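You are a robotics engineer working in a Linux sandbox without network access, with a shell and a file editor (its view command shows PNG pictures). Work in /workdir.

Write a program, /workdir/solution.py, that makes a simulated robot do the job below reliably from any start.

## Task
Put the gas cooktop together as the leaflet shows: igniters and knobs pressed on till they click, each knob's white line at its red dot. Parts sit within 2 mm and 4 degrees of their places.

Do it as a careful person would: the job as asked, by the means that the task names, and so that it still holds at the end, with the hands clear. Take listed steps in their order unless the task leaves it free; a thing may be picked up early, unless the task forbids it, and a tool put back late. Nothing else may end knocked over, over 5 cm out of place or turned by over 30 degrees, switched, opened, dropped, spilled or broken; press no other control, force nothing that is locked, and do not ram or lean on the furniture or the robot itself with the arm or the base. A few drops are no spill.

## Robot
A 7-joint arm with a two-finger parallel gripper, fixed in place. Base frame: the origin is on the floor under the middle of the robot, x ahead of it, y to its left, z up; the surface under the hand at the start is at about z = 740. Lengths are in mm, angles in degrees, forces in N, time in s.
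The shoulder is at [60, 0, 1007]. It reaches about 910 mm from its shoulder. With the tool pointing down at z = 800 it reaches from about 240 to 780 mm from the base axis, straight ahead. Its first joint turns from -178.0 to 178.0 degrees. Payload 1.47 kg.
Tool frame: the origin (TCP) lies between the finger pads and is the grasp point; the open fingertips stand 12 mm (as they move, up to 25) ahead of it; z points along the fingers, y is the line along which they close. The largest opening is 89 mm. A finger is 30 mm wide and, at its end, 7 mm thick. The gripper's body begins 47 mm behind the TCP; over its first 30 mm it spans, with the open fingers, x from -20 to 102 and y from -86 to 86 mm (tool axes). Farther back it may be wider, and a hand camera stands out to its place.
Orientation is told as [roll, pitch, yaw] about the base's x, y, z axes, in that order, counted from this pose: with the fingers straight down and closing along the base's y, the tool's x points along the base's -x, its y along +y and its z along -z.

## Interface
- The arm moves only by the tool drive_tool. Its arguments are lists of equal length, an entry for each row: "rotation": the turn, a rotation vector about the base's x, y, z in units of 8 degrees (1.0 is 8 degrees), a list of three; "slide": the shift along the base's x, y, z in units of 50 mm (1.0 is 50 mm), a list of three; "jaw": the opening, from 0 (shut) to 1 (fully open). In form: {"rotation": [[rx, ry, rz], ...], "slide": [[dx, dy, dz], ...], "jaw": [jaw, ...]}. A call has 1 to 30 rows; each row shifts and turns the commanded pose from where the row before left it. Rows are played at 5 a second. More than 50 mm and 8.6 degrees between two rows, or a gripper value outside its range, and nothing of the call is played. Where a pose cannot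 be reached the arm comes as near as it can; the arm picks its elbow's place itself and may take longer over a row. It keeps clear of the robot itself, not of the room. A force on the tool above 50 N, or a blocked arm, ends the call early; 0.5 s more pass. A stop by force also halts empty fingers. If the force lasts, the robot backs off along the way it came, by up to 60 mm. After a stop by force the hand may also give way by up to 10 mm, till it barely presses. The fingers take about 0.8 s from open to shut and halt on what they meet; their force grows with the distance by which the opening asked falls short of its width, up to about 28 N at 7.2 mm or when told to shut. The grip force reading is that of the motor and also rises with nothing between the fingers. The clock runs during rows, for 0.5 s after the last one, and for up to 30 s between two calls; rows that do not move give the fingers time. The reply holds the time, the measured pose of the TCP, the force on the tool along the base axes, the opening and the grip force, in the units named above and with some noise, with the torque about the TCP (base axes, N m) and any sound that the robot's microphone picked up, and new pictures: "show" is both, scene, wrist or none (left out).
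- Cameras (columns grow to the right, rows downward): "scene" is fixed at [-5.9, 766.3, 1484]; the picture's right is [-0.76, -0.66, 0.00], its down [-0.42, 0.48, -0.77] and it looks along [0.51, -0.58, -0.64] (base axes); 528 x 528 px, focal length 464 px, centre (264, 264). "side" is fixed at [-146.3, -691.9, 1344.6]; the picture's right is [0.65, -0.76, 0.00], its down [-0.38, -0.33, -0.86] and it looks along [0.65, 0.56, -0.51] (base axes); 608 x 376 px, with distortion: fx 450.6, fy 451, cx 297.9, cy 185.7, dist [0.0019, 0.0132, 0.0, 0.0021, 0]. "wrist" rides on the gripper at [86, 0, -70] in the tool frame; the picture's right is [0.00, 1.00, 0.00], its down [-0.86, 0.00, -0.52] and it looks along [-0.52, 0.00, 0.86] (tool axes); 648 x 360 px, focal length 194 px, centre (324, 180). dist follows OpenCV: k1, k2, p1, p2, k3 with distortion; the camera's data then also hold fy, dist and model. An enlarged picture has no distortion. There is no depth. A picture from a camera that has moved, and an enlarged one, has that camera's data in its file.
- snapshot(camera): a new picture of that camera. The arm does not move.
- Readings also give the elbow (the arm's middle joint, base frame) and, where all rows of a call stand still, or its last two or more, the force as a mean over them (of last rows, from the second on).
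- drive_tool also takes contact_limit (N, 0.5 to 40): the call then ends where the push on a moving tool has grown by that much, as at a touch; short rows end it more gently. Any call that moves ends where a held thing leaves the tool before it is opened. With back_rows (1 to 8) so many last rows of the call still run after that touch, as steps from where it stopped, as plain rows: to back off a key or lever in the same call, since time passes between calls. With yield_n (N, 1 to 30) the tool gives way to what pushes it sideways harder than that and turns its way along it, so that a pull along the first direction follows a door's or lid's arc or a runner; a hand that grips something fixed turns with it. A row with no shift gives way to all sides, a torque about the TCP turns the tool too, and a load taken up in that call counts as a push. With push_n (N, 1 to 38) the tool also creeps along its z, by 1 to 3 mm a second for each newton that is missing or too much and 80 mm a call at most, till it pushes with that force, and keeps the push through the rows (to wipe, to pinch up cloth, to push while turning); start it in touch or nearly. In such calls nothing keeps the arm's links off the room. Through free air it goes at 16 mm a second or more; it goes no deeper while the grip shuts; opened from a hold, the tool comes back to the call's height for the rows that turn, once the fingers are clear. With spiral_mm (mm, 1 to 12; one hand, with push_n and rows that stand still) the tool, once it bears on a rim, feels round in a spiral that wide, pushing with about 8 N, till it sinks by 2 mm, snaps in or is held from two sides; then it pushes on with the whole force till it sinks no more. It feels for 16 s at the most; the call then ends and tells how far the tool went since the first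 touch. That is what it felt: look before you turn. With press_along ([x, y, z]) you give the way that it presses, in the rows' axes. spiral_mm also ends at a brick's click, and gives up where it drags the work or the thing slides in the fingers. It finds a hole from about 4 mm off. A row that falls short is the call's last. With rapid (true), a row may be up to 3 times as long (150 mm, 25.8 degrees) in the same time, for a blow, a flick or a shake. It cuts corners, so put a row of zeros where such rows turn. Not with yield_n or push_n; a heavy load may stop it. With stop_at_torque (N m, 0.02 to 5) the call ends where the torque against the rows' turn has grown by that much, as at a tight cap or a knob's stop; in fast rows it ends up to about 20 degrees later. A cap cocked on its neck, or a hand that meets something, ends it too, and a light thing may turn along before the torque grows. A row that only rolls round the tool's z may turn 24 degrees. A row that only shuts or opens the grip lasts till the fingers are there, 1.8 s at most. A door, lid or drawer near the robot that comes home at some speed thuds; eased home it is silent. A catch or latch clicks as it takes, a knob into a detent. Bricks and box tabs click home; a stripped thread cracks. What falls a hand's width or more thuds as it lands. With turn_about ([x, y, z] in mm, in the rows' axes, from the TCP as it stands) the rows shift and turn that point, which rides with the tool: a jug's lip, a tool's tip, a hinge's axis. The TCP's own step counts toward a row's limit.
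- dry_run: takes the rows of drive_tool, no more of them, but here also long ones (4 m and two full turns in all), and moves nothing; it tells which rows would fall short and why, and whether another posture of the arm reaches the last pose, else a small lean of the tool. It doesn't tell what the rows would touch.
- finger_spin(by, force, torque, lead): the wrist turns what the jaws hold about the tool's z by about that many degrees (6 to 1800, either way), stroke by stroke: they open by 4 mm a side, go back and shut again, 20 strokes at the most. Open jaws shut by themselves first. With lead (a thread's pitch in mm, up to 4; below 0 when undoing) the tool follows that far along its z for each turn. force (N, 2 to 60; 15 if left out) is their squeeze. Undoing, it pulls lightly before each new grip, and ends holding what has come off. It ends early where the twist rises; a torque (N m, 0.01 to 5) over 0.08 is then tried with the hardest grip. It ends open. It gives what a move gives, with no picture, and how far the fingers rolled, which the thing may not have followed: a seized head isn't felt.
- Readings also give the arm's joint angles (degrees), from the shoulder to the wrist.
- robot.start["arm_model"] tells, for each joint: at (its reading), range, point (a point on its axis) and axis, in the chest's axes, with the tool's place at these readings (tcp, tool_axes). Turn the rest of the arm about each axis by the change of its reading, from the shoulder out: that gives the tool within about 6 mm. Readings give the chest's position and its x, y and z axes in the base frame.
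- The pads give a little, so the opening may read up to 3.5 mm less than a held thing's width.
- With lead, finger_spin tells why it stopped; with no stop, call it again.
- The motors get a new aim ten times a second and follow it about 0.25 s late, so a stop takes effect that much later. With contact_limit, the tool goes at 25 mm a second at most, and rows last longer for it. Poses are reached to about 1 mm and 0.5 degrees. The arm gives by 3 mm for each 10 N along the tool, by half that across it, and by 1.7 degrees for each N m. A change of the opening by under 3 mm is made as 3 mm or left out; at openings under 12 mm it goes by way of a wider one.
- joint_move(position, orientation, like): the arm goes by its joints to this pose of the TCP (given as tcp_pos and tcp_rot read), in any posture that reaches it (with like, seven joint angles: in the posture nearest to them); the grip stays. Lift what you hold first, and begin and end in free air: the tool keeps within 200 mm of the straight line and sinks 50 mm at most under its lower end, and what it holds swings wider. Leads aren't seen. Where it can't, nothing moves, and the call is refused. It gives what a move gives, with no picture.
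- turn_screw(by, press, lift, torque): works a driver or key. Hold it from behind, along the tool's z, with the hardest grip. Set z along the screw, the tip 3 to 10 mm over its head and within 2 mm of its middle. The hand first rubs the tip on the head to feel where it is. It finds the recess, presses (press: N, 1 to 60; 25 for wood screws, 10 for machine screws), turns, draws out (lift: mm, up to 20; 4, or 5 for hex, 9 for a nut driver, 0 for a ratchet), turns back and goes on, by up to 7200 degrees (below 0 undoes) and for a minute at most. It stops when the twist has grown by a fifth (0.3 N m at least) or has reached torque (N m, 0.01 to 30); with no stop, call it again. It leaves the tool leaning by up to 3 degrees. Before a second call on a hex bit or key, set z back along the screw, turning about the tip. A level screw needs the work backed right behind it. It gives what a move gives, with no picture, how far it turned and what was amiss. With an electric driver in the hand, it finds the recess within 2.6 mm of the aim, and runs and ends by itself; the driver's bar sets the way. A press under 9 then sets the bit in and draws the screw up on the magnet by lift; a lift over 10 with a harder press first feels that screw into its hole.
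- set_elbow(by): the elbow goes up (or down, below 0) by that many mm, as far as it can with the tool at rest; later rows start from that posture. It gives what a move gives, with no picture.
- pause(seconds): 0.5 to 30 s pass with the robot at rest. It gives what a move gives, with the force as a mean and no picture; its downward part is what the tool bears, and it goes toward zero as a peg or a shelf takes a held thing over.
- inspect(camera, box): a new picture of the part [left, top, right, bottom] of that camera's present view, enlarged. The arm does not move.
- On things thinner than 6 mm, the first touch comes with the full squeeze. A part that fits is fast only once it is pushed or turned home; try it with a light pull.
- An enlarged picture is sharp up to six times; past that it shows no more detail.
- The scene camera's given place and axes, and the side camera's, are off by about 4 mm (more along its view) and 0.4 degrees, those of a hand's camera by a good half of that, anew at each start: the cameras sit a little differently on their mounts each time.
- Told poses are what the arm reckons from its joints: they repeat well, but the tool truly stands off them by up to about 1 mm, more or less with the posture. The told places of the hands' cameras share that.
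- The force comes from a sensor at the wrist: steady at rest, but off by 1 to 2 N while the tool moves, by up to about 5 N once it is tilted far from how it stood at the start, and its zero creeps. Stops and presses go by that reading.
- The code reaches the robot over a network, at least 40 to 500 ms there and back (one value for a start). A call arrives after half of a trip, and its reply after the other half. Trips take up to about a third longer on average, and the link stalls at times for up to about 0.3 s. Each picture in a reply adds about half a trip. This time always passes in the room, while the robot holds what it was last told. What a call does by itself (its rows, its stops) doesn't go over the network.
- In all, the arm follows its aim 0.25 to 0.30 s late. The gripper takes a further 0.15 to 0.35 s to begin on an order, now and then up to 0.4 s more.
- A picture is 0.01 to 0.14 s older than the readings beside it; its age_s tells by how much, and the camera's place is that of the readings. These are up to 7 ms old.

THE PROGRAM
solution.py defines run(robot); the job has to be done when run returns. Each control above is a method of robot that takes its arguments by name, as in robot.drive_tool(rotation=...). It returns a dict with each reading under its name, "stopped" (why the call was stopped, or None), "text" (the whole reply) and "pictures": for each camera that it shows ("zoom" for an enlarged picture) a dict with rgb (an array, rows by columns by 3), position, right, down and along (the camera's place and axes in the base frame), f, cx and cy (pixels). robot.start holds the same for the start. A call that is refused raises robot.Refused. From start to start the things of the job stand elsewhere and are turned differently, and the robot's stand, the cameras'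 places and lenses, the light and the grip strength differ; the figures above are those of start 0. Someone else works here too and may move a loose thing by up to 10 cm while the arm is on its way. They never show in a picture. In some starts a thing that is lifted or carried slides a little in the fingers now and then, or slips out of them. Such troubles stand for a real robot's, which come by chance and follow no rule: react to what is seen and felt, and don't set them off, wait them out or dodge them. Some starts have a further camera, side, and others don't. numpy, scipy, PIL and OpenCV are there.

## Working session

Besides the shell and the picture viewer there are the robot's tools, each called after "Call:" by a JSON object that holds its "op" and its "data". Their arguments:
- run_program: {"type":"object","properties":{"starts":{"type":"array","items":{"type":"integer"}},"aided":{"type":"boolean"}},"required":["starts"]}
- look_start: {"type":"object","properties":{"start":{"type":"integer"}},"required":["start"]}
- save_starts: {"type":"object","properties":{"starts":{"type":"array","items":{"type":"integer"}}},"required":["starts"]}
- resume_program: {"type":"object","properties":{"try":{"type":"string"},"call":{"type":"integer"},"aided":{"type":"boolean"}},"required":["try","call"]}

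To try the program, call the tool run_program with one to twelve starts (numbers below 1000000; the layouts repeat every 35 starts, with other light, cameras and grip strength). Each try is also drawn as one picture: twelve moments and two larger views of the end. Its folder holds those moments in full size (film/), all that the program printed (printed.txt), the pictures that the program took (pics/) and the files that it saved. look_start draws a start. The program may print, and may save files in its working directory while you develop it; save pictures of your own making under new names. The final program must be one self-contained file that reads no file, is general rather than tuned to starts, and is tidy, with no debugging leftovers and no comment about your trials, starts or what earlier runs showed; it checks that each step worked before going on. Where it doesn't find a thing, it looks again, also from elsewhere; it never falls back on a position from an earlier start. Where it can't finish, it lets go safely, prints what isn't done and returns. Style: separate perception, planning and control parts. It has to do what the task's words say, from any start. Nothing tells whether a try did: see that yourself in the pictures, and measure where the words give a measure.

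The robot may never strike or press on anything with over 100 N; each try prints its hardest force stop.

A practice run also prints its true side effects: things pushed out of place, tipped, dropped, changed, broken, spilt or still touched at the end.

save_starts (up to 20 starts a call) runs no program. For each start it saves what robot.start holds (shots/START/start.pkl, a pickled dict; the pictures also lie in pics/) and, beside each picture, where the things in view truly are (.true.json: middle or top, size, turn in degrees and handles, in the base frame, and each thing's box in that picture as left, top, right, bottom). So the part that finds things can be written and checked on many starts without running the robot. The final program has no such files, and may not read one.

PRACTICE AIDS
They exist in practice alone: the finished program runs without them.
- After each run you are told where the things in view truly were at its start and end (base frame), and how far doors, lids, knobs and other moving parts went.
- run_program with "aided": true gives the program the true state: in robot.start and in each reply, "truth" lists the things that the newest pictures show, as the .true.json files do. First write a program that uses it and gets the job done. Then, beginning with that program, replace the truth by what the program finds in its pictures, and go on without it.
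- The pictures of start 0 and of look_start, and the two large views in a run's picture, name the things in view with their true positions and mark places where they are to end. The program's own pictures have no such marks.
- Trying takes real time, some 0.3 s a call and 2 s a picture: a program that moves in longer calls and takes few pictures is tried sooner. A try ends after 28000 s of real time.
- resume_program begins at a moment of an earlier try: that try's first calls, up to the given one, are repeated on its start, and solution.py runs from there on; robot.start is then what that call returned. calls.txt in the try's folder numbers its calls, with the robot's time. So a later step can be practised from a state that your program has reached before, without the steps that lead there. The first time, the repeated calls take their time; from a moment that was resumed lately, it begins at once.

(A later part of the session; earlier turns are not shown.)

Call:
{"op": "run_program", "data": {"starts": [1,2,11,15,16,17,18,20]}}

```text
start 1: the program ran to its end; ended at 1093 s after 550 calls; force stops 0; side effects: none; picture: runs/023_start1/film.png
truly, at the start (base frame, mm): large burner base middle [586.0, -36.0, 749.0], turned 130.0 degrees; large burner crown middle [780.0, -28.0, 749.0], turned -81.0 degrees; large burner cap middle [687.0, 33.0, 747.0], turned 116.0 degrees; pan support middle [839.0, -224.0, 766.0], turned 86.0 degrees; knob seal middle [208.0, -314.0, 744.0], turned 114.0 degrees; knob collar middle [32.0, -670.0, 745.0], turned -132.0 degrees; small burner base middle [130.0, -606.0, 749.0], turned -155.0 degrees; small burner crown middle [-65.0, -541.0, 749.0], turned 163.0 degrees; small burner cap middle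 [64.0, -503.0, 747.0], turned 72.0 degrees; pan support middle [293.0, -787.0, 766.0], turned 78.0 degrees; knob seal middle [104.0, -447.0, 744.0], turned 69.0 degrees; knob collar middle [154.0, -362.0, 745.0], turned 69.0 degrees; igniter middle [359.0, -202.0, 744.0], turned -146.0 degrees; burner knob middle [470.0, -77.0, 753.0], turned -48.0 degrees; igniter middle [237.0, -280.0, 744.0], turned -90.0 degrees; burner knob middle [410.0, -105.0, 753.0], turned 158.0 degrees
truly, at the end (base frame, mm): large burner base middle [540.0, -268.0, 788.0], turned -135.0 degrees; large burner crown middle [539.0, -268.0, 799.0], turned -101.0 degrees; large burner cap middle [539.0, -268.0, 809.0], turned 86.0 degrees; pan support middle [539.0, -267.0, 805.0], turned 135.0 degrees; knob seal middle [253.0, -469.0, 783.0], turned -64.0 degrees; knob collar middle [338.0, -555.0, 784.0], turned -102.0 degrees; small burner base middle [405.0, -403.0, 788.0], turned -135.0 degrees; small burner crown middle [404.0, -402.0, 799.0], turned -137.0 degrees; small burner cap middle [404.0, -402.0, 809.0], turned 123.0 degrees; pan support middle [404.0, -402.0, 805.0], turned 45.0 degrees; knob seal middle [338.0, -554.0, 783.0], turned 89.0 degrees; knob collar middle [254.0, -470.0, 784.0], turned 79.0 degrees; igniter middle [429.0, -426.0, 795.0], turned -105.0 degrees; burner knob middle [252.0, -469.0, 802.0], turned -135.0 degrees; igniter middle [567.0, -296.0, 795.0], turned -14.0 degrees; burner knob middle [337.0, -554.0, 802.0], turned -135.0 degrees
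knob seal: the fingers did not get hold of it
knob seal: it slipped out of the fingers
The cooktop is put together.

start 2: the program ran to its end; ended at 929 s after 525 calls; force stops 0; side effects: none; picture: runs/023_start2/film.png
truly, at the start (base frame, mm): large burner base middle [529.0, 404.0, 749.0], turned -90.0 degrees; large burner crown middle [487.0, 577.0, 749.0], turned 134.0 degrees; large burner cap middle [408.0, 430.0, 747.0], turned 31.0 degrees; pan support middle [738.0, 421.0, 766.0], turned -14.0 degrees; knob seal middle [426.0, 47.0, 744.0], turned 10.0 degrees; knob collar middle [413.0, -124.0, 745.0], turned -63.0 degrees; small burner base middle [535.0, -290.0, 749.0], turned -62.0 degrees; small burner crown middle [437.0, -412.0, 749.0], turned 91.0 degrees; small burner cap middle [410.0, -335.0, 747.0], turned -4.0 degrees; pan support middle [739.0, -353.0, 766.0], turned 38.0 degrees; knob seal middle [380.0, -5.0, 744.0], turned -76.0 degrees; knob collar middle [428.0, -256.0, 745.0], turned -102.0 degrees; igniter middle [404.0, 184.0, 744.0], turned -95.0 degrees; burner knob middle [431.0, 320.0, 753.0], turned -45.0 degrees; igniter middle [453.0, 51.0, 744.0], turned 180.0 degrees; burner knob middle [423.0, 246.0, 753.0], turned -42.0 degrees
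truly, at the end (base frame, mm): large burner base middle [620.0, 192.0, 788.0], turned -90.0 degrees; large burner crown middle [620.0, 192.0, 799.0], turned 105.0 degrees; large burner cap middle [620.0, 191.0, 809.0], turned 1.0 degrees; pan support middle [621.0, 1.0, 805.0], turned 0.0 degrees; knob seal middle [560.0, -154.0, 783.0], turned 70.0 degrees; knob collar middle [680.0, -154.0, 784.0], turned -52.0 degrees; small burner base middle [621.0, 2.0, 788.0], turned -90.0 degrees; small burner crown middle [621.0, 2.0, 799.0], turned 141.0 degrees; small burner cap middle [620.0, 2.0, 809.0], turned 35.0 degrees; pan support middle [621.0, 192.0, 805.0], turned 90.0 degrees; knob seal middle [680.0, -153.0, 783.0], turned -87.0 degrees; knob collar middle [560.0, -154.0, 784.0], turned -92.0 degrees; igniter middle [654.0, 2.0, 795.0], turned 70.0 degrees; burner knob middle [560.0, -153.0, 802.0], turned -90.0 degrees; igniter middle [660.0, 192.0, 795.0], turned -103.0 degrees; burner knob middle [680.0, -153.0, 802.0], turned -90.0 degrees
The cooktop is put together.

start 11: the program ran to its end; ended at 974 s after 575 calls; force stops 0; side effects: none; picture: runs/023_start11/film.png
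truly, at the start (base frame, mm): large burner base middle [419.0, 399.0, 749.0], turned -93.0 degrees; large burner crown middle [456.0, 512.0, 749.0], turned -136.0 degrees; large burner cap middle [352.0, 512.0, 747.0], turned -136.0 degrees; pan support middle [668.0, 417.0, 766.0], turned 166.0 degrees; knob seal middle [357.0, -4.0, 744.0], turned 34.0 degrees; knob collar middle [373.0, -117.0, 745.0], turned -177.0 degrees; small burner base middle [512.0, -331.0, 749.0], turned -87.0 degrees; small burner crown middle [540.0, -466.0, 749.0], turned -8.0 degrees; small burner cap middle [347.0, -353.0, 747.0], turned -159.0 degrees; pan support middle [830.0, -324.0, 766.0], turned -172.0 degrees; knob seal middle [325.0, 89.0, 744.0], turned 101.0 degrees; knob collar middle [367.0, -238.0, 745.0], turned 52.0 degrees; igniter middle [400.0, 128.0, 744.0], turned 110.0 degrees; burner knob middle [362.0, 294.0, 753.0], turned -53.0 degrees; igniter middle [377.0, 46.0, 744.0], turned 62.0 degrees; burner knob middle [351.0, 225.0, 753.0], turned -143.0 degrees
truly, at the end (base frame, mm): large burner base middle [571.0, 192.0, 788.0], turned -91.0 degrees; large burner crown middle [570.0, 192.0, 799.0], turned -163.0 degrees; large burner cap middle [570.0, 192.0, 809.0], turned -176.0 degrees; pan support middle [571.0, 192.0, 805.0], turned 90.0 degrees; knob seal middle [510.0, -153.0, 783.0], turned 15.0 degrees; knob collar middle [510.0, -153.0, 784.0], turned -177.0 degrees; small burner base middle [570.0, 2.0, 788.0], turned -90.0 degrees; small burner crown middle [570.0, 2.0, 799.0], turned 32.0 degrees; small burner cap middle [570.0, 2.0, 809.0], turned -108.0 degrees; pan support middle [570.0, 1.0, 805.0], turned -90.0 degrees; knob seal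 middle [630.0, -153.0, 783.0], turned 80.0 degrees; knob collar middle [630.0, -154.0, 784.0], turned 82.0 degrees; igniter middle [604.0, 2.0, 795.0], turned -81.0 degrees; burner knob middle [630.0, -153.0, 802.0], turned -90.0 degrees; igniter middle [610.0, 192.0, 795.0], turned 91.0 degrees; burner knob middle [510.0, -153.0, 802.0], turned -90.0 degrees
large burner base: it slipped out of the fingers
large burner crown: it slipped out of the fingers
small burner cap: it slipped out of the fingers
The cooktop is put together.

start 15: the program ran to its end; ended at 951 s after 536 calls; force stops 0; side effects: none; picture: runs/023_start15/film.png
truly, at the start (base frame, mm): large burner base middle [420.0, 291.0, 749.0], turned -94.0 degrees; large burner crown middle [432.0, 413.0, 749.0], turned -29.0 degrees; large burner cap middle [528.0, 356.0, 747.0], turned 172.0 degrees; pan support middle [701.0, 360.0, 766.0], turned -92.0 degrees; knob seal middle [354.0, -71.0, 744.0], turned 110.0 degrees; knob collar middle [377.0, -194.0, 745.0], turned -101.0 degrees; small burner base middle [469.0, -388.0, 749.0], turned -97.0 degrees; small burner crown middle [394.0, -526.0, 749.0], turned -32.0 degrees; small burner cap middle [370.0, -388.0, 747.0], turned -178.0 degrees; pan support middle [695.0, -438.0, 766.0], turned -113.0 degrees; knob seal middle [368.0, -121.0, 744.0], turned 116.0 degrees; knob collar middle [342.0, -270.0, 745.0], turned 175.0 degrees; igniter middle [401.0, 45.0, 744.0], turned 144.0 degrees; burner knob middle [356.0, 184.0, 753.0], turned -77.0 degrees; igniter middle [401.0, -62.0, 744.0], turned 99.0 degrees; burner knob middle [369.0, 115.0, 753.0], turned -144.0 degrees
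truly, at the end (base frame, mm): large burner base middle [571.0, 92.0, 788.0], turned -89.0 degrees; large burner crown middle [571.0, 92.0, 799.0], turned -69.0 degrees; large burner cap middle [570.0, 92.0, 809.0], turned 142.0 degrees; pan support middle [571.0, -98.0, 805.0], turned -90.0 degrees; knob seal middle [510.0, -252.0, 783.0], turned 146.0 degrees; knob collar middle [509.0, -252.0, 784.0], turned -100.0 degrees; small burner base middle [571.0, -98.0, 788.0], turned -90.0 degrees; small burner crown middle [571.0, -98.0, 799.0], turned 19.0 degrees; small burner cap middle [571.0, -98.0, 809.0], turned -138.0 degrees; pan support middle [570.0, 92.0, 805.0], turned -90.0 degrees; knob seal middle [630.0, -253.0, 783.0], turned 97.0 degrees; knob collar middle [631.0, -253.0, 784.0], turned -165.0 degrees; igniter middle [610.0, 92.0, 795.0], turned 71.0 degrees; burner knob middle [510.0, -253.0, 802.0], turned -90.0 degrees; igniter middle [604.0, -98.0, 795.0], turned -95.0 degrees; burner knob middle [630.0, -253.0, 802.0], turned -90.0 degrees
knob seal: the fingers did not get hold of it
The cooktop is put together.

start 16: the program ran to its end; ended at 980 s after 569 calls; force stops 0; side effects: none; picture: runs/023_start16/film.png
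truly, at the start (base frame, mm): large burner base middle [496.0, 386.0, 749.0], turned -103.0 degrees; large burner crown middle [461.0, 503.0, 749.0], turned -93.0 degrees; large burner cap middle [368.0, 493.0, 747.0], turned 122.0 degrees; pan support middle [720.0, 445.0, 766.0], turned 15.0 degrees; knob seal middle [342.0, -20.0, 744.0], turned 150.0 degrees; knob collar middle [363.0, -104.0, 745.0], turned -84.0 degrees; small burner base middle [528.0, -347.0, 749.0], turned 26.0 degrees; small burner crown middle [419.0, -280.0, 749.0], turned -37.0 degrees; small burner cap middle [364.0, -364.0, 747.0], turned -153.0 degrees; pan support middle [751.0, -341.0, 766.0], turned -79.0 degrees; knob seal middle [344.0, -273.0, 744.0], turned -75.0 degrees; knob collar middle [363.0, -185.0, 745.0], turned -101.0 degrees; igniter middle [322.0, 155.0, 744.0], turned -151.0 degrees; burner knob middle [372.0, 358.0, 753.0], turned -159.0 degrees; igniter middle [388.0, -5.0, 744.0], turned 139.0 degrees; burner knob middle [367.0, 219.0, 753.0], turned -123.0 degrees
truly, at the end (base frame, mm): large burner base middle [571.0, 192.0, 788.0], turned -89.0 degrees; large burner crown middle [571.0, 191.0, 799.0], turned -123.0 degrees; large burner cap middle [571.0, 191.0, 809.0], turned 82.0 degrees; pan support middle [570.0, 192.0, 805.0], turned 90.0 degrees; knob seal middle [510.0, -153.0, 783.0], turned 128.0 degrees; knob collar middle [511.0, -153.0, 784.0], turned -83.0 degrees; small burner base middle [571.0, 1.0, 788.0], turned -91.0 degrees; small burner crown middle [571.0, 2.0, 799.0], turned 0.0 degrees; small burner cap middle [570.0, 2.0, 809.0], turned -102.0 degrees; pan support middle [571.0, 1.0, 805.0], turned -90.0 degrees; knob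 seal middle [631.0, -153.0, 783.0], turned -59.0 degrees; knob collar middle [631.0, -152.0, 784.0], turned -81.0 degrees; igniter middle [610.0, 192.0, 795.0], turned 36.0 degrees; burner knob middle [630.0, -153.0, 802.0], turned -90.0 degrees; igniter middle [604.0, 2.0, 795.0], turned 92.0 degrees; burner knob middle [510.0, -153.0, 802.0], turned -90.0 degrees
small burner crown: it slipped out of the fingers
knob seal: it slipped out of the fingers
pan support: it does not show in the fingers
The cooktop is put together.

start 17: the program ran to its end; ended at 903 s after 525 calls; force stops 0; side effects: none; picture: runs/023_start17/film.png
truly, at the start (base frame, mm): large burner base middle [645.0, -58.0, 749.0], turned -133.0 degrees; large burner crown middle [660.0, 109.0, 749.0], turned -9.0 degrees; large burner cap middle [472.0, 25.0, 747.0], turned 126.0 degrees; pan support middle [793.0, -219.0, 766.0], turned 133.0 degrees; knob seal middle [271.0, -228.0, 744.0], turned -31.0 degrees; knob collar middle [183.0, -333.0, 745.0], turned -59.0 degrees; small burner base middle [29.0, -526.0, 749.0], turned -60.0 degrees; small burner crown middle [43.0, -689.0, 749.0], turned -14.0 degrees; small burner cap middle [130.0, -611.0, 747.0], turned -1.0 degrees; pan support middle [296.0, -811.0, 766.0], turned 112.0 degrees; knob seal middle [240.0, -270.0, 744.0], turned 61.0 degrees; knob collar middle [69.0, -430.0, 745.0], turned 41.0 degrees; igniter middle [323.0, -236.0, 744.0], turned -162.0 degrees; burner knob middle [446.0, -59.0, 753.0], turned -20.0 degrees; igniter middle [301.0, -175.0, 744.0], turned 174.0 degrees; burner knob middle [410.0, -129.0, 753.0], turned 171.0 degrees
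truly, at the end (base frame, mm): large burner base middle [539.0, -268.0, 788.0], turned -134.0 degrees; large burner crown middle [538.0, -268.0, 799.0], turned -49.0 degrees; large burner cap middle [538.0, -267.0, 809.0], turned 96.0 degrees; pan support middle [538.0, -267.0, 805.0], turned 135.0 degrees; knob seal middle [337.0, -554.0, 783.0], turned -92.0 degrees; knob collar middle [337.0, -553.0, 784.0], turned -59.0 degrees; small burner base middle [405.0, -403.0, 788.0], turned -135.0 degrees; small burner crown middle [405.0, -403.0, 799.0], turned 36.0 degrees; small burner cap middle [405.0, -403.0, 809.0], turned 38.0 degrees; pan support middle [405.0, -402.0, 805.0], turned 45.0 degrees; knob seal middle [253.0, -469.0, 783.0], turned 51.0 degrees; knob collar middle [253.0, -470.0, 784.0], turned 61.0 degrees; igniter middle [567.0, -296.0, 795.0], turned 47.0 degrees; burner knob middle [337.0, -554.0, 802.0], turned -135.0 degrees; igniter middle [429.0, -426.0, 795.0], turned -72.0 degrees; burner knob middle [252.0, -469.0, 802.0], turned -135.0 degrees
The cooktop is put together.

start 18: the program ran to its end; ended at 1009 s after 566 calls; force stops 0; side effects: none; picture: runs/023_start18/film.png
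truly, at the start (base frame, mm): large burner base middle [128.0, 536.0, 749.0], turned -57.0 degrees; large burner crown middle [39.0, 654.0, 749.0], turned -27.0 degrees; large burner cap middle [-29.0, 553.0, 747.0], turned 45.0 degrees; pan support middle [285.0, 751.0, 766.0], turned -39.0 degrees; knob seal middle [272.0, 187.0, 744.0], turned -5.0 degrees; knob collar middle [429.0, 89.0, 745.0], turned -9.0 degrees; small burner base middle [644.0, 63.0, 749.0], turned 18.0 degrees; small burner crown middle [734.0, -38.0, 749.0], turned 150.0 degrees; small burner cap middle [503.0, 9.0, 747.0], turned -59.0 degrees; pan support middle [820.0, 175.0, 766.0], turned -19.0 degrees; knob seal middle [358.0, 120.0, 744.0], turned 167.0 degrees; knob collar middle [684.0, -96.0, 745.0], turned -131.0 degrees; igniter middle [163.0, 285.0, 744.0], turned 15.0 degrees; burner knob middle [82.0, 425.0, 753.0], turned 113.0 degrees; igniter middle [234.0, 236.0, 744.0], turned 156.0 degrees; burner knob middle [208.0, 336.0, 753.0], turned -63.0 degrees
truly, at the end (base frame, mm): large burner base middle [338.0, 469.0, 788.0], turned -44.0 degrees; large burner crown middle [338.0, 469.0, 799.0], turned -55.0 degrees; large burner cap middle [339.0, 469.0, 809.0], turned 5.0 degrees; pan support middle [473.0, 335.0, 805.0], turned -45.0 degrees; knob seal middle [540.0, 182.0, 783.0], turned -20.0 degrees; knob collar middle [626.0, 267.0, 784.0], turned 1.0 degrees; small burner base middle [473.0, 334.0, 788.0], turned -45.0 degrees; small burner crown middle [473.0, 334.0, 799.0], turned -170.0 degrees; small burner cap middle [472.0, 334.0, 809.0], turned -29.0 degrees; pan support middle [338.0, 469.0, 805.0], turned 45.0 degrees; knob seal middle [625.0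, 267.0, 783.0], turned 69.0 degrees; knob collar middle [540.0, 183.0, 784.0], turned -101.0 degrees; igniter middle [496.0, 358.0, 795.0], turned 17.0 degrees; burner knob middle [540.0, 182.0, 802.0], turned -45.0 degrees; igniter middle [366.0, 496.0, 795.0], turned 82.0 degrees; burner knob middle [624.0, 267.0, 802.0], turned -45.0 degrees
large burner crown: the fingers did not get hold of it
knob seal: it slipped out of the fingers
The cooktop is put together.

start 20: the program ran to its end; ended at 970 s after 542 calls; force stops 0; side effects: none; picture: runs/023_start20/film.png
truly, at the start (base frame, mm): large burner base middle [58.0, 615.0, 749.0], turned -65.0 degrees; large burner crown middle [-121.0, 648.0, 749.0], turned -12.0 degrees; large burner cap middle [-48.0, 552.0, 747.0], turned -132.0 degrees; pan support middle [161.0, 772.0, 766.0], turned -26.0 degrees; knob seal middle [232.0, 291.0, 744.0], turned -81.0 degrees; knob collar middle [360.0, 145.0, 745.0], turned -12.0 degrees; small burner base middle [542.0, 109.0, 749.0], turned 52.0 degrees; small burner crown middle [673.0, 49.0, 749.0], turned 47.0 degrees; small burner cap middle [542.0, -41.0, 747.0], turned -141.0 degrees; pan support middle [766.0, 245.0, 766.0], turned -171.0 degrees; knob seal middle [280.0, 198.0, 744.0], turned -63.0 degrees; knob collar middle [422.0, 77.0, 745.0], turned -162.0 degrees; igniter middle [183.0, 378.0, 744.0], turned 117.0 degrees; burner knob middle [-10.0, 481.0, 753.0], turned -63.0 degrees; igniter middle [168.0, 310.0, 744.0], turned 58.0 degrees; burner knob middle [100.0, 420.0, 753.0], turned -46.0 degrees
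truly, at the end (base frame, mm): large burner base middle [268.0, 539.0, 788.0], turned -45.0 degrees; large burner crown middle [268.0, 539.0, 799.0], turned -52.0 degrees; large burner cap middle [267.0, 539.0, 809.0], turned -172.0 degrees; pan support middle [267.0, 539.0, 805.0], turned -45.0 degrees; knob seal middle [469.0, 253.0, 783.0], turned 178.0 degrees; knob collar middle [470.0, 253.0, 784.0], turned -2.0 degrees; small burner base middle [402.0, 405.0, 788.0], turned -45.0 degrees; small burner crown middle [402.0, 405.0, 799.0], turned 87.0 degrees; small burner cap middle [402.0, 405.0, 809.0], turned -81.0 degrees; pan support middle [401.0, 405.0, 805.0], turned -135.0 degrees; knob seal middle [554.0, 338.0, 783.0], turned -70.0 degrees; knob collar middle [553.0, 338.0, 784.0], turned -143.0 degrees; igniter middle [426.0, 429.0, 795.0], turned 140.0 degrees; burner knob middle [554.0, 337.0, 802.0], turned -45.0 degrees; igniter middle [295.0, 567.0, 795.0], turned 153.0 degrees; burner knob middle [469.0, 253.0, 802.0], turned -45.0 degrees
large burner base: it no longer shows where it lay
small burner base: it slipped out of the fingers
The cooktop is put together.
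```

```bash
cd /workdir; ls; ls src dev; wc -l src/*.py; cat build.sh; python dev/ev.py 023
```

```text
build.sh
dev
pics
runs
shots
solution.py
src
start0
dev:
_sol.py
c1.py
chk.py
common.py
d1.pkl
d1.py
d2.py
d3.py
d4.py
d5.py
data.py
dbg.py
e1.py
e2.py
e3.py
e4.py
e5.py
ed.py
ev.py
g1.py
g2.py
g3.py
g4.py
g5.py
g6.py
g7.py
g8.py
g9.py
h1.py
h2.py
h3.py
hdr.py
i1.py
i2.py
kin.py
l1.py
l2.py
lib0.py
load.py
m1.py
mount0.pkl
o.sh
p1.py
p2.py
r1.py
sh.py
t.py
t1.py
t2.py
t3.py
t4.py
t5.py
t6.py
x1.py
x2.py
x3.py
x4.py

src:
10_geometry.py
20_solids.py
30_catalogue.py
40_view.py
42_fit.py
44_cooktop.py
46_parts.py
48_world.py
50_kinematics.py
52_planning.py
60_arm.py
70_looking.py
72_job.py
    94 src/10_geometry.py
   202 src/20_solids.py
   151 src/30_catalogue.py
   123 src/40_view.py
    55 src/42_fit.py
   123 src/44_cooktop.py
   256 src/46_parts.py
   150 src/48_world.py
    59 src/50_kinematics.py
   311 src/52_planning.py
   199 src/60_arm.py
   258 src/70_looking.py
   287 src/72_job.py
  2268 total
#!/bin/bash
# usage: build.sh [final]
cd /workdir
if [ "$1" = final ]; then cat src/*.py | grep -v '^ *#DBG ' > solution.py
else (cat src/*.py | sed 's/^\( *\)#DBG /\1/'; cat dev/dbg.py) > solution.py; fi
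python -c "import ast;ast.parse(open('solution.py').read())"
023_start1 40 REFUSED [ 4.9 -7.8 5.3 99.8 -14.6 77.7 56.6] [-45.24 -46.24 0. 131.|42 REFUSED [ -1.9 -52.6 -22.5 129.4 -25.9 83.3 24.9] [-23.57 -49.42 -1|43 REFUSED [ -1.9 -52.6 -22.5 129.4 -25.9 83.3 24.9] [-45.24 -46.24 0.|105 cost 9.5 igniter|328 SETBACK knob seal the fingers did not get hold of it|351 SETBACK knob seal it slipped out of the fingers|517 troubled route 4.5|546 check 0.61 [ 0.8 -1.5 -0. ] pan support|550 END cpu 69
023_start11 126 troubled route 18.2|156 SETBACK large burner base it slipped out of the fingers|223 SETBACK large burner crown it slipped out of the fingers|317 SETBACK small burner cap it slipped out of the fingers|575 END cpu 69
023_start15 309 SETBACK knob seal the fingers did not get hold of it|502 check 0.62 [ 1.4 -0.6 0.1] pan support|517 held 0.56 [0.81, 2.7, 0.3, -4.1, -0.0, -2.4, -0.2] pan support|536 END cpu 66
023_start16 239 SETBACK small burner crown it slipped out of the fingers|259 held 0.48 [0.83, 1.0, -0.0, -6.8, 0.0, -0.3, -0.0] small burner crown|337 SETBACK knob seal it slipped out of the fingers|346 REFUSED [ -9.6 -55.1 -19.9 172.7 0.9 51.9 -64.1] [-27.27 -52.29 0.|526 held 0.35 [0.4, 1.2, -0.5, 1.6, 0.0, -0.2, 0.4] pan support|526 SETBACK pan support it does not show in the fingers|527 held 0.35 [0.39, 17.8, 0.2, -3.8, -0.1, -19.6, -0.4] pan support|534 parked 0.51 [ -3.5 1.5 -37.9] pan support|569 END cpu 72
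023_start17 40 REFUSED [ 3.7 -7.3 6.1 99.1 -14.2 77.8 56.6] [-44.79 -46.33 0. 131.|42 REFUSED [ -1.5 -52.6 -22.1 129.4 -26.2 83.4 26.1] [-23.15 -49.46 -1|43 REFUSED [ -1.5 -52.6 -22.1 129.4 -26.2 83.4 26.1] [-44.79 -46.33 0.|300 REFUSED [-71. -61.7 48.3 167.1 31.9 54.6 37.2] [-56.26 -56.12 32.2|301 REFUSED [-71. -61.7 48.3 167.1 31.9 54.6 37.2] [-41.52 -50.54 16.1|302 REFUSED [-71. -61.7 48.3 167.1 31.9 54.6 37.2] [-26.78 -44.96 0. 1|525 END cpu 65
023_start18 227 SETBACK large burner crown the fingers did not get hold of it|343 SHORT [ 0.3 -0.3 -0.4 0.1 0.2 -0. ] [ 22. -1.8 -0.1 159.7 -0.5 22.|344 SETBACK knob seal it slipped out of the fingers|566 END cpu 67
023_start2 525 END cpu 64
023_start20 7 REFUSED [ 84.5 -35.9 1.7 127.1 1.5 62.4 -1.1] [121.98 -35.8 0. 127.1|102 cost 11.3 igniter|147 again 0.0 [ 0.9 -2.5 -0.1] large burner base|147 SETBACK large burner base it no longer shows where it lay|188 SETBACK small burner base it slipped out of the fingers|542 END cpu 68
```

```bash
cd /workdir; cat src/10_geometry.py src/20_solids.py src/30_catalogue.py
```

```text
import contextlib
import functools
import itertools
import math
from dataclasses import dataclass

import cv2
import numpy as np
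from scipy import ndimage, optimize
from scipy.spatial.transform import Rotation


# ----------------------------------------------------------------------------
# Geometry (mm and degrees; a pose is a 4 x 4 matrix)
# ----------------------------------------------------------------------------

UP = np.array([0.0, 0.0, 1.0])
FINGERS_DOWN = np.diag([-1.0, 1.0, -1.0])


def unit(v):
    return v / (np.linalg.norm(v, axis=-1, keepdims=True) + 1e-12)


def wrap(angle, period=360.0):
    return (angle + period / 2) % period - period / 2


def heading(v):
    return math.degrees(math.atan2(v[1], v[0]))


def towards(angle):
    return np.array([math.cos(math.radians(angle)), math.sin(math.radians(angle)), 0.0])


def turn(rotation_vector):
    return cv2.Rodrigues(np.radians(np.asarray(rotation_vector, float)))[0]


def turn_between(start, end):
    """The rotation vector that takes one orientation to another."""
    return Rotation.from_matrix(end @ start.T).as_rotvec(degrees=True)


def pose(position, rotation=np.eye(3)):
    matrix = np.eye(4)
    matrix[:3, :3], matrix[:3, 3] = rotation, position
    return matrix


def upright(position, yaw=0.0):
    return pose(position, turn(yaw * UP))


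def shifted(frame, offset):
    return pose(frame[:3, 3] + offset, frame[:3, :3])


def inverse(frame):
    return pose(-frame[:3, :3].T @ frame[:3, 3], frame[:3, :3].T)


def apply(frame, points):
    return np.asarray(points, float) @ frame[:3, :3].T + frame[:3, 3]


def yaw_of(frame):
    return heading(frame[:3, 0])


def lean_of(frame):
    return math.degrees(math.acos(np.clip(frame[2, 2], -1, 1)))


def flat_distance(a, b):
    return float(np.hypot(*(np.asarray(a)[:2] - np.asarray(b)[:2])))


def moved(frame, change, pivot=(0, 0, 0)):
    """A frame after a shift and a turn (six numbers, base axes) about a point of its own."""
    rotation = turn(change[3:]) @ frame[:3, :3]
    return pose(apply(frame, pivot) + change[:3] - rotation @ np.asarray(pivot, float), rotation)


def change_between(start, end):
    return np.r_[end[:3, 3] - start[:3, 3], turn_between(start[:3, :3], end[:3, :3])]


def hand_down(camera_side, lean=0.0):
    """Fingers down, the camera towards a heading; a positive lean raises the camera."""
    return turn((camera_side + 180) * UP) @ turn([0, lean, 0]) @ FINGERS_DOWN


# ----------------------------------------------------------------------------
# Solids: they tell how far a point is from them and which edges an eye would see
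# ----------------------------------------------------------------------------

NO_POINTS = np.zeros((0, 3))


def line_edge(start, end, step):
    start, end = np.asarray(start, float), np.asarray(end, float)
    count = max(2, round(np.linalg.norm(end - start) / step))
    points = start + np.outer((np.arange(count) + 0.5) / count, end - start)
    return points, np.tile(unit(end - start), (count, 1))


def circle_edge(radius, height, step):
    count = max(12, round(2 * math.pi * radius / step))
    angle = (np.arange(count) + 0.5) * 2 * math.pi / count
    cos, sin = np.cos(angle), np.sin(angle)
    return np.c_[radius * cos, radius * sin, np.full(count, height)], np.c_[-sin, cos, 0 * cos]


def joined(edges):
    return tuple(np.concatenate(column) for column in zip((NO_POINTS, NO_POINTS), *edges))


def ticks(low, high, spacing):
    return np.linspace(low, high, math.ceil(np.linalg.norm(np.subtract(high, low)) / spacing) + 1)


def grid(reach, step, first=(1, 0, 0), second=(0, 1, 0)):
    marks = np.arange(-round(reach / step), round(reach / step) + 1) * step
    return (marks[:, None, None] * np.array(first) + marks[:, None] * np.array(second)).reshape(-1, 3)


class Turned:
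    """A solid of revolution about z, given by the (radius, height) corners of its section.

    `gap` is the angle of a notch towards +x; the corners numbered in `smooth` show no edge.
    """

    CELL, BORDER = 0.1, 20.0

    def __init__(self, section, at=(0, 0, 0), gap=0.0, smooth=()):
        self.section = np.array(section, float)
        self.sides = list(zip(self.section, np.roll(self.section, -1, 0)))
        self.at, self.gap, self.smooth = np.array(at, float), gap, smooth
        self.distances = self._distance_table(tuple(section))

    @classmethod
    @functools.cache
    def _distance_table(cls, section):
        cells = np.round((np.array(section) + [0, cls.BORDER]) / cls.CELL).astype(np.int32)
        inside = np.zeros(cells.max(0)[::-1] + round(cls.BORDER / cls.CELL), np.uint8)
        cv2.fillPoly(inside, [cells], 1)
        depth, gap = (cv2.distanceTransform(mask, cv2.DIST_L2, 5) for mask in (inside, 1 - inside))
        return (gap - np.maximum(depth - 1, 0)) * cls.CELL

    def _in_gap(self, points):
        return np.abs(np.degrees(np.arctan2(points[..., 1], points[..., 0]))) < self.gap / 2

    def distance(self, points):
        points = points - self.at
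        rows, columns = self.distances.shape
        row = np.clip((points[..., 2] + self.BORDER) / self.CELL + 0.5, 0, rows - 1)
        column = np.minimum(np.hypot(points[..., 0], points[..., 1]) / self.CELL + 0.5, columns - 1)
        distance = self.distances[row.astype(int), column.astype(int)]
        return np.where(self._in_gap(points), np.maximum(distance, 0), distance) if self.gap else distance

    def skin(self, spacing):
        rings = [circle_edge(r, z, spacing) for a, b in self.sides for r, z in ticks(a, b, spacing)[:-1]]
        return joined(rings)[0] + self.at

    def edges(self, eye, step):
        eye = eye - self.at
        found = [circle_edge(r, z, step) for i, (r, z) in enumerate(self.section) if r > 0 and i not in self.smooth]
        for (r0, z0), (r1, z1) in self.sides:
            if r0 > 0 and z1 - z0 > max(2, abs(r1 - r0) * 1.2) and np.hypot(*eye[:2]) > r0:
                spread = math.degrees(math.acos(r0 / np.hypot(*eye[:2])))
                for way in (towards(heading(eye) - spread), towards(heading(eye) + spread)):
                    found.append(line_edge(r0 * way + z0 * UP, r1 * way + z1 * UP, step))
        points, tangents = joined(found)
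        if self.gap:
            keep = ~self._in_gap(points)
            inner, outer, top = self.section[:, 0].min(), *self.section.max(0)
            cuts = [line_edge(inner * way + top * UP, outer * way + top * UP, step / 2)
                    for way in (towards(-self.gap / 2), towards(self.gap / 2))]
            points, tangents = joined([(points[keep], tangents[keep])] + cuts)
        return points + self.at, tangents


class Box:
    """A box between two corners; of a rounded one only the outline shows."""

    def __init__(self, low, high, rounding=0.0, frame=np.eye(4)):
        self.half, self.rounding = np.abs(np.subtract(high, low)) / 2, rounding
        self.frame = frame @ pose(np.add(low, high) / 2)
        self.back = inverse(self.frame)

    def distance(self, points):
        over = np.abs(apply(self.back, points)) - self.half + self.rounding
        return np.linalg.norm(np.maximum(over, 0), axis=-1) + np.minimum(over.max(-1), 0) - self.rounding

    def skin(self, spacing):
        points = np.stack(np.meshgrid(*(ticks(-h, h, spacing) for h in self.half)), -1).reshape(-1, 3)
        return apply(self.frame, points[(np.abs(points) > self.half - 1e-6).any(1)])

    def edges(self, eye, step):
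        eye = apply(self.back, eye)
        core, found = self.half - self.rounding, []
        for axis, signs in itertools.product(range(3), itertools.product((-1, 1), repeat=2)):
            side = np.insert(np.array(signs, float), axis, 0)
            along = np.eye(3)[axis]
            start, end = side * core - along * core, side * core + along * core
            if self.rounding:
                normal = unit(np.cross(along, eye - side * core))
                normal *= np.sign(normal @ side)
                if (normal * side).min() < 0 or core[axis] < 1:
                    continue
                start, end = start + self.rounding * normal, end + self.rounding * normal
            elif (eye * side < self.half).all():
                continue
            found.append(line_edge(start, end, step))
        points, tangents = joined(found)
        return apply(self.frame, points), tangents @ self.frame[:3, :3].T


class Mark:
    """A painted polygon or disc: it has edges and no body."""

    def __init__(self, corners=None, at=(0, 0, 0), radius=0.0):
        self.corners, self.at, self.radius = corners, np.array(at, float), radius

    def distance(self, points):
        return np.full(points.shape[:-1], np.inf)

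    def skin(self, spacing):
        return NO_POINTS

    def edges(self, eye, step):
        if self.corners is None:
            points, tangents = circle_edge(self.radius, 0, step)
        else:
            ends = zip(self.corners, self.corners[1:] + self.corners[:1])
            points, tangents = joined([line_edge((*a, 0), (*b, 0), step / 2) for a, b in ends])
        return points + self.at, tangents


class Wire:
    """Bare circles, given as (radius, height): the outline of a round thing whose turn is not known."""

    def __init__(self, rings):
        self.outline = joined([circle_edge(radius, height, 1) for radius, height in rings])

    def edges(self, eye):
        return self.outline


class Shape:
    """A rigid thing made of solids. `step` spaces its edge points and `spacing` the points of its skin."""

    MARCH = np.r_[np.arange(0.3, 3, 0.3), np.arange(3, 12, 0.75), np.arange(12, 60, 2)]

    def __init__(self, solids, step=1.0, spacing=4.0):
        self.solids, self.step = solids, step
        self.skins = [solid.skin(spacing) for solid in solids]
        self.skin = np.concatenate(self.skins)
        self.bounds = [(solid, skin.min(0) - 1, skin.max(0) + 1)
                       for solid, skin in zip(solids, self.skins) if len(skin)]
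        self.middle = (self.skin.min(0) + self.skin.max(0)) / 2
        self.radius = np.linalg.norm(self.skin - self.middle, axis=1).max()
        self._seen_from = None, None

    def distance(self, points, cap=20.0):
        """How far each point is from the shape (below zero inside it), up to `cap`."""
        distance = np.full(len(points), float(cap))
        for solid, low, high in self.bounds:
            near = ((points > low - cap) & (points < high + cap)).all(1)
            if near.any():
                distance[near] = np.minimum(distance[near], solid.distance(points[near]))
        return distance

    def hides(self, points, eye):
        rays = unit(eye - points)
        ends = points + self.MARCH[-1] * rays
        hidden = np.zeros(len(points), bool)
        for solid, low, high in self.bounds:
            near = ~hidden & ((np.maximum(points, ends) > low) & (np.minimum(points, ends) < high)).all(1)
            if near.any():
                steps = points[near, None] + self.MARCH[:, None] * rays[near, None]
                hidden[near] = (solid.distance(steps) < -0.05).any(1)
        return hidden

    def edges(self, eye):
        last_eye, last_edges = self._seen_from
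        if last_eye is not None and np.linalg.norm(eye - last_eye) < 0.01 * np.linalg.norm(eye):
            return last_edges
        points, tangents = joined([solid.edges(eye, self.step) for solid in self.solids])
        seen = ~self.hides(points, eye)
        self._seen_from = eye, (points[seen], tangents[seen])
        return points[seen], tangents[seen]


# ----------------------------------------------------------------------------
# The product and the hand
# ----------------------------------------------------------------------------
# The cooktop's frame lies in the middle of its top, with x towards its back
# (where the red dots and the igniters are) and y towards the large burner.

BENCH_HEIGHT_GUESS = 740.0
COOKTOP_HEIGHT = 39.2
BENCH_FRONT, BENCH_HALF = 262.0, 520.0
BURNERS = {"large": np.array([0.0, 150.0, 0.0]), "small": np.array([0.0, -40.0, 0.0])}
SOCKETS = {"large": BURNERS["large"] + [40, 0, 0], "small": BURNERS["small"] + [34, 0, 0]}
STEMS = {"back": np.array([60.0, -195.0, 0.0]), "front": np.array([-60.0, -195.0, 0.0])}
CORNERS = [np.array([x, y, 0.0]) for x in (-76.5, 76.5) for y in (-76.5, 76.5)]
CUPS = [burner + corner for burner in BURNERS.values() for corner in CORNERS]
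DOTS = [stem + [34, 0, 0] for stem in STEMS.values()]
SEARCH_SPOTS = [np.array([x, y, 0.0]) for x, y in ((60, 0), (40, 200), (40, -200), (-70, -130), (-70, 130), (-70, 0))]
FREE_SPOTS = [np.array([x, y, 0.0]) for x, y in ((-35, 55), (0, 48), (35, 55))]

PLATE_HALF, PLATE_THICKNESS, OVERHANG = np.array([145.0, 255.0]), 4.0, 18.0
PLATE = Shape([Box((*-PLATE_HALF, -PLATE_THICKNESS), (*PLATE_HALF, 0)),
               Box((*(OVERHANG - PLATE_HALF), -COOKTOP_HEIGHT), (*(PLATE_HALF - OVERHANG), -0.5))], 4, 8)
FITTINGS = Shape(
    [Turned([(5.9, 0), (9.5, 0), (9.5, 4.4), (8.4, 5.2), (5.9, 2.5)], at) for at in CUPS]
    + [Turned([(11, 0), (16, 0), (16, 8.7), (14.8, 10), (11, 10)], at) for at in BURNERS.values()]
    + [Turned([(2.75, 0), (5, 0), (5, 7.5), (4.5, 8), (4, 8), (2.75, 6.4)], at) for at in SOCKETS.values()]
    + [Turned([(0, 0), (3, 0), (3, 20), (1.9, 21), (0, 21)], at) for at in STEMS.values()]
    + [Mark(at=at, radius=3.5) for at in DOTS])
LEAFLET = Shape([Box((0, -232, 0), (10, 232, 335), frame=pose((148, 0, -COOKTOP_HEIGHT), turn([0, 15, 0])))], 4, 8)


def burner_base(hub, flange):
    return Shape([
        Turned([(17.6, 0), (hub, 0), (hub, 17.5), (hub - 0.5, 18), (17.6, 18), (16.6, 17), (16.6, 1)], smooth=(1,)),
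        Turned([(hub, 0), (hub + 4, 0), (hub + 4, 3.7), (hub, 3.7)], smooth=(0, 1, 2)),
        Turned([(hub + 4, 0), (flange, 0), (flange, 3.7), (hub + 4, 3.7)], gap=22.7, smooth=(0, 3))])


def burner_crown(rim):
    return Shape([Turned([(12, 0), (16, 0), (16, 6), (rim, 6), (rim, 17), (13.1, 17), (12, 15.9)])])


def burner_cap(rim):
    section = [(0, 0), (11.7, 0), (11.7, 6), (rim - 1, 6), (rim, 7), (rim, 11.3), (rim / 2, 13.3), (0, 14)]
    return Shape([Turned(section, smooth=(6,))])


def pan_support():
    solids = [Turned([(0, 0), (4.5, 0), (4.5, 30), (0, 30)], corner) for corner in CORNERS]
    for side in (upright((0, 0, 0), yaw) for yaw in (0, 90, 180, 270)):
        solids += [Box((73.5, -76.5, 22), (79.5, 76.5, 30), frame=side),
                   Box((73.5, -3, 30), (79.5, 3, 46), frame=side),
                   Box((34, -3, 44), (79.5, 3, 52), frame=side)]
    return Shape(solids, 2.5)


def annulus(inner, outer, height):
    return joined([circle_edge(radius, height, 2) for radius in ticks(inner, outer, 3)])[0]


def notch_mark(hub, flange):
    radii = ticks(hub + 10, flange - 1.5, 1)[:, None]
    return tuple(radii * towards(side * 11.35) + aside * towards(side * 101.35) + 3.7 * UP
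                 for side in (-1, 1) for aside in (-2.5, 1.5))


@dataclass(eq=False)
class Kind:
    """A sort of thing. Its frame lies in the middle of its bottom, with z up as it is fitted."""

    name: str
    count: int
    shape: Shape
    colour: str
    face: np.ndarray        # points that show its colour from above
    rings: tuple = ()       # (radius, height) of the circles that show from above
    mark: tuple = ()        # points just inside and just outside each edge of the mark that tells its turn
    period: float = 0       # the turn after which it is the same again; zero if it is round
    width: float = 0        # between the fingers
    grip_level: float = 0   # height of the fingertips over its bottom
    seat: float = 0         # height of its bottom over the plate, once fitted
    entry: float = 0        # height of its bottom over the plate as it first meets its place
    clicks: bool = False
    slack: float = 2        # how far over its seat it may seem to rest once it is in its place
    sag: float = 0          # how far it may droop from the fingers
    swing: float = 0        # how far it may hang down once it has slid in the fingers
    soft: bool = False


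IGNITER = Kind(
    "igniter", 2,
    Shape([Turned([(0, 0.2), (1.3, 0.2), (2.2, 1), (2.2, 7.1), (4.5, 7.1), (4.5, 23.8), (2.8, 26.2), (1, 26.2), (1, 29.2),
                   (0, 29.2)], smooth=(2, 5))], 0.5, 2),
    "white", joined([circle_edge(2.8, z, 2) for z in ticks(10, 21, 2)])[0],
    width=9, grip_level=11, seat=0.8, entry=8, clicks=True, slack=4)
PLUG_LENGTH, CERAMIC_MIDDLE = 7.0, 16.0
BASES = {size: Kind(f"{size} burner base", 1, burner_base(hub, flange), "metal", annulus(hub + 8, flange - 2, 3.7),
                    ((flange, 3), (hub, 18), (17.2, 18)), notch_mark(hub, flange), 360,
                    width=2 * hub, grip_level=6.5, seat=0, entry=30)
         for size, hub, flange in (("large", 29, 51), ("small", 23, 45))}
CROWNS = {size: Kind(f"{size} burner crown", 1, burner_crown(rim), "brass", annulus(15, rim - 5, 17),
                     ((rim, 17), (12.6, 17)), width=2 * rim, grip_level=7, seat=12, entry=24)
          for size, rim in (("large", 31.2), ("small", 25.2))}
CAPS = {size: Kind(f"{size} burner cap", 1, burner_cap(rim), "black", annulus(3, rim - 3, 13), ((rim, 10),),
                   width=2 * rim, grip_level=6, seat=23, entry=29)
        for size, rim in (("large", 31), ("small", 25))}
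SEAL = Kind(
    "knob seal", 2, Shape([Turned([(4.8, 0), (12, 0), (13, 1), (13, 8), (12, 9), (4.8, 9), (3.6, 7.8), (3.6, 1.2)])], 0.6),
    "red", annulus(6, 11, 9), ((12.6, 8), (4.2, 9)), width=26, grip_level=2, seat=0, entry=21, soft=True)
COLLAR = Kind(
    "knob collar", 2, Shape([Turned([(13.7, 0), (26, 0), (26, 6.9), (23.5, 9.4), (13.7, 9.4)])]),
    "metal", annulus(15.5, 22, 9.4), ((26, 6), (13.7, 9.4)), width=52, grip_level=2, seat=0, entry=21)
KNOB = Kind(
    "burner knob", 2,
    Shape([Turned([(0, 0), (17.9, 0), (19, 1.1), (19, 12.9), (17.9, 14), (0, 14)]),
           Box((-18.1, -5.7, 8), (18.1, 5.7, 27), 2.4),
           Mark([(1.9, -1.3), (16.6, -1.3), (16.6, 1.3), (1.9, 1.3)], (0, 0, 27.1))], 0.8),
    "dark", annulus(8, 16, 14), ((18.7, 12), (18.7, 2)), tuple(ticks((3.5, y, 27), (15, y, 27), 1) for y in (-0.3, -2.8, 0.3, 2.8)),
    360, width=11.4, grip_level=15.5, seat=9.3, entry=21, clicks=True, slack=4)
SQUARE = np.concatenate([ticks(CORNERS[a], CORNERS[b], 1.5) for a, b in ((0, 1), (1, 3), (3, 2), (2, 0))])
SUPPORT = Kind("pan support", 2, pan_support(), "black", SQUARE + 28 * UP, period=90,
               width=6, grip_level=41, seat=0, entry=12, sag=4, swing=45)
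HOLES = [np.array([x, 0, 18.5]) for x in (-22.2, 22.2)]
HOLDER = Kind("igniter holder", 1,
              Shape([Box((-47.3, -15.7, 0), (47.3, 15.7, 18.5))] + [Mark(at=at, radius=2.6) for at in HOLES], 1.5),
              "wood", grid(10, 2, (4, 0, 0)) + 18.5 * UP, period=180)
KINDS = [SUPPORT, *BASES.values(), *CROWNS.values(), *CAPS.values(), COLLAR, KNOB, SEAL, HOLDER, IGNITER]

WIDEST_OPENING = 89.0
PAD_HALF_WIDTH = 15.0


def fingertip(opening):
    """How far the fingertips stand ahead of the TCP; the fingers swing on 55 mm links."""
    return math.sqrt(55 ** 2 - (opening / 2 - 8.9) ** 2) - 29.3


@functools.cache
def hand_shape(opening):
    """The hand in the tool frame, at a whole number of mm of opening."""
    tip, half = fingertip(opening), opening / 2
    finger = [(PAD_HALF_WIDTH, 0, 7, tip - 40, tip), (9, 7, 14, tip - 45, tip - 8), (12, 1, 23, tip - 58, tip - 36),
              (9, 0, 38, -70, tip - 50), (9, 0, min(53, 86 - half), -85, tip - 58)]
    boxes = [Box((-x, side * (half + inner), back), (x, side * (half + outer), front))
             for x, inner, outer, back, front in finger for side in (-1, 1)]
    boxes += [Box((-27, -50, -90), (27, 50, -47)), Box((-38, -52, -260), (38, 52, -90)),
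              Box((-61, -18, -122), (-35, 18, -82)), Box((72, -46, -100), (106, 46, -63))]
    shape = Shape(boxes, spacing=10)
    shape.skin = np.concatenate([shape.skin] + [box.skin(3.5) for box in boxes[:6]])
    return shape
```

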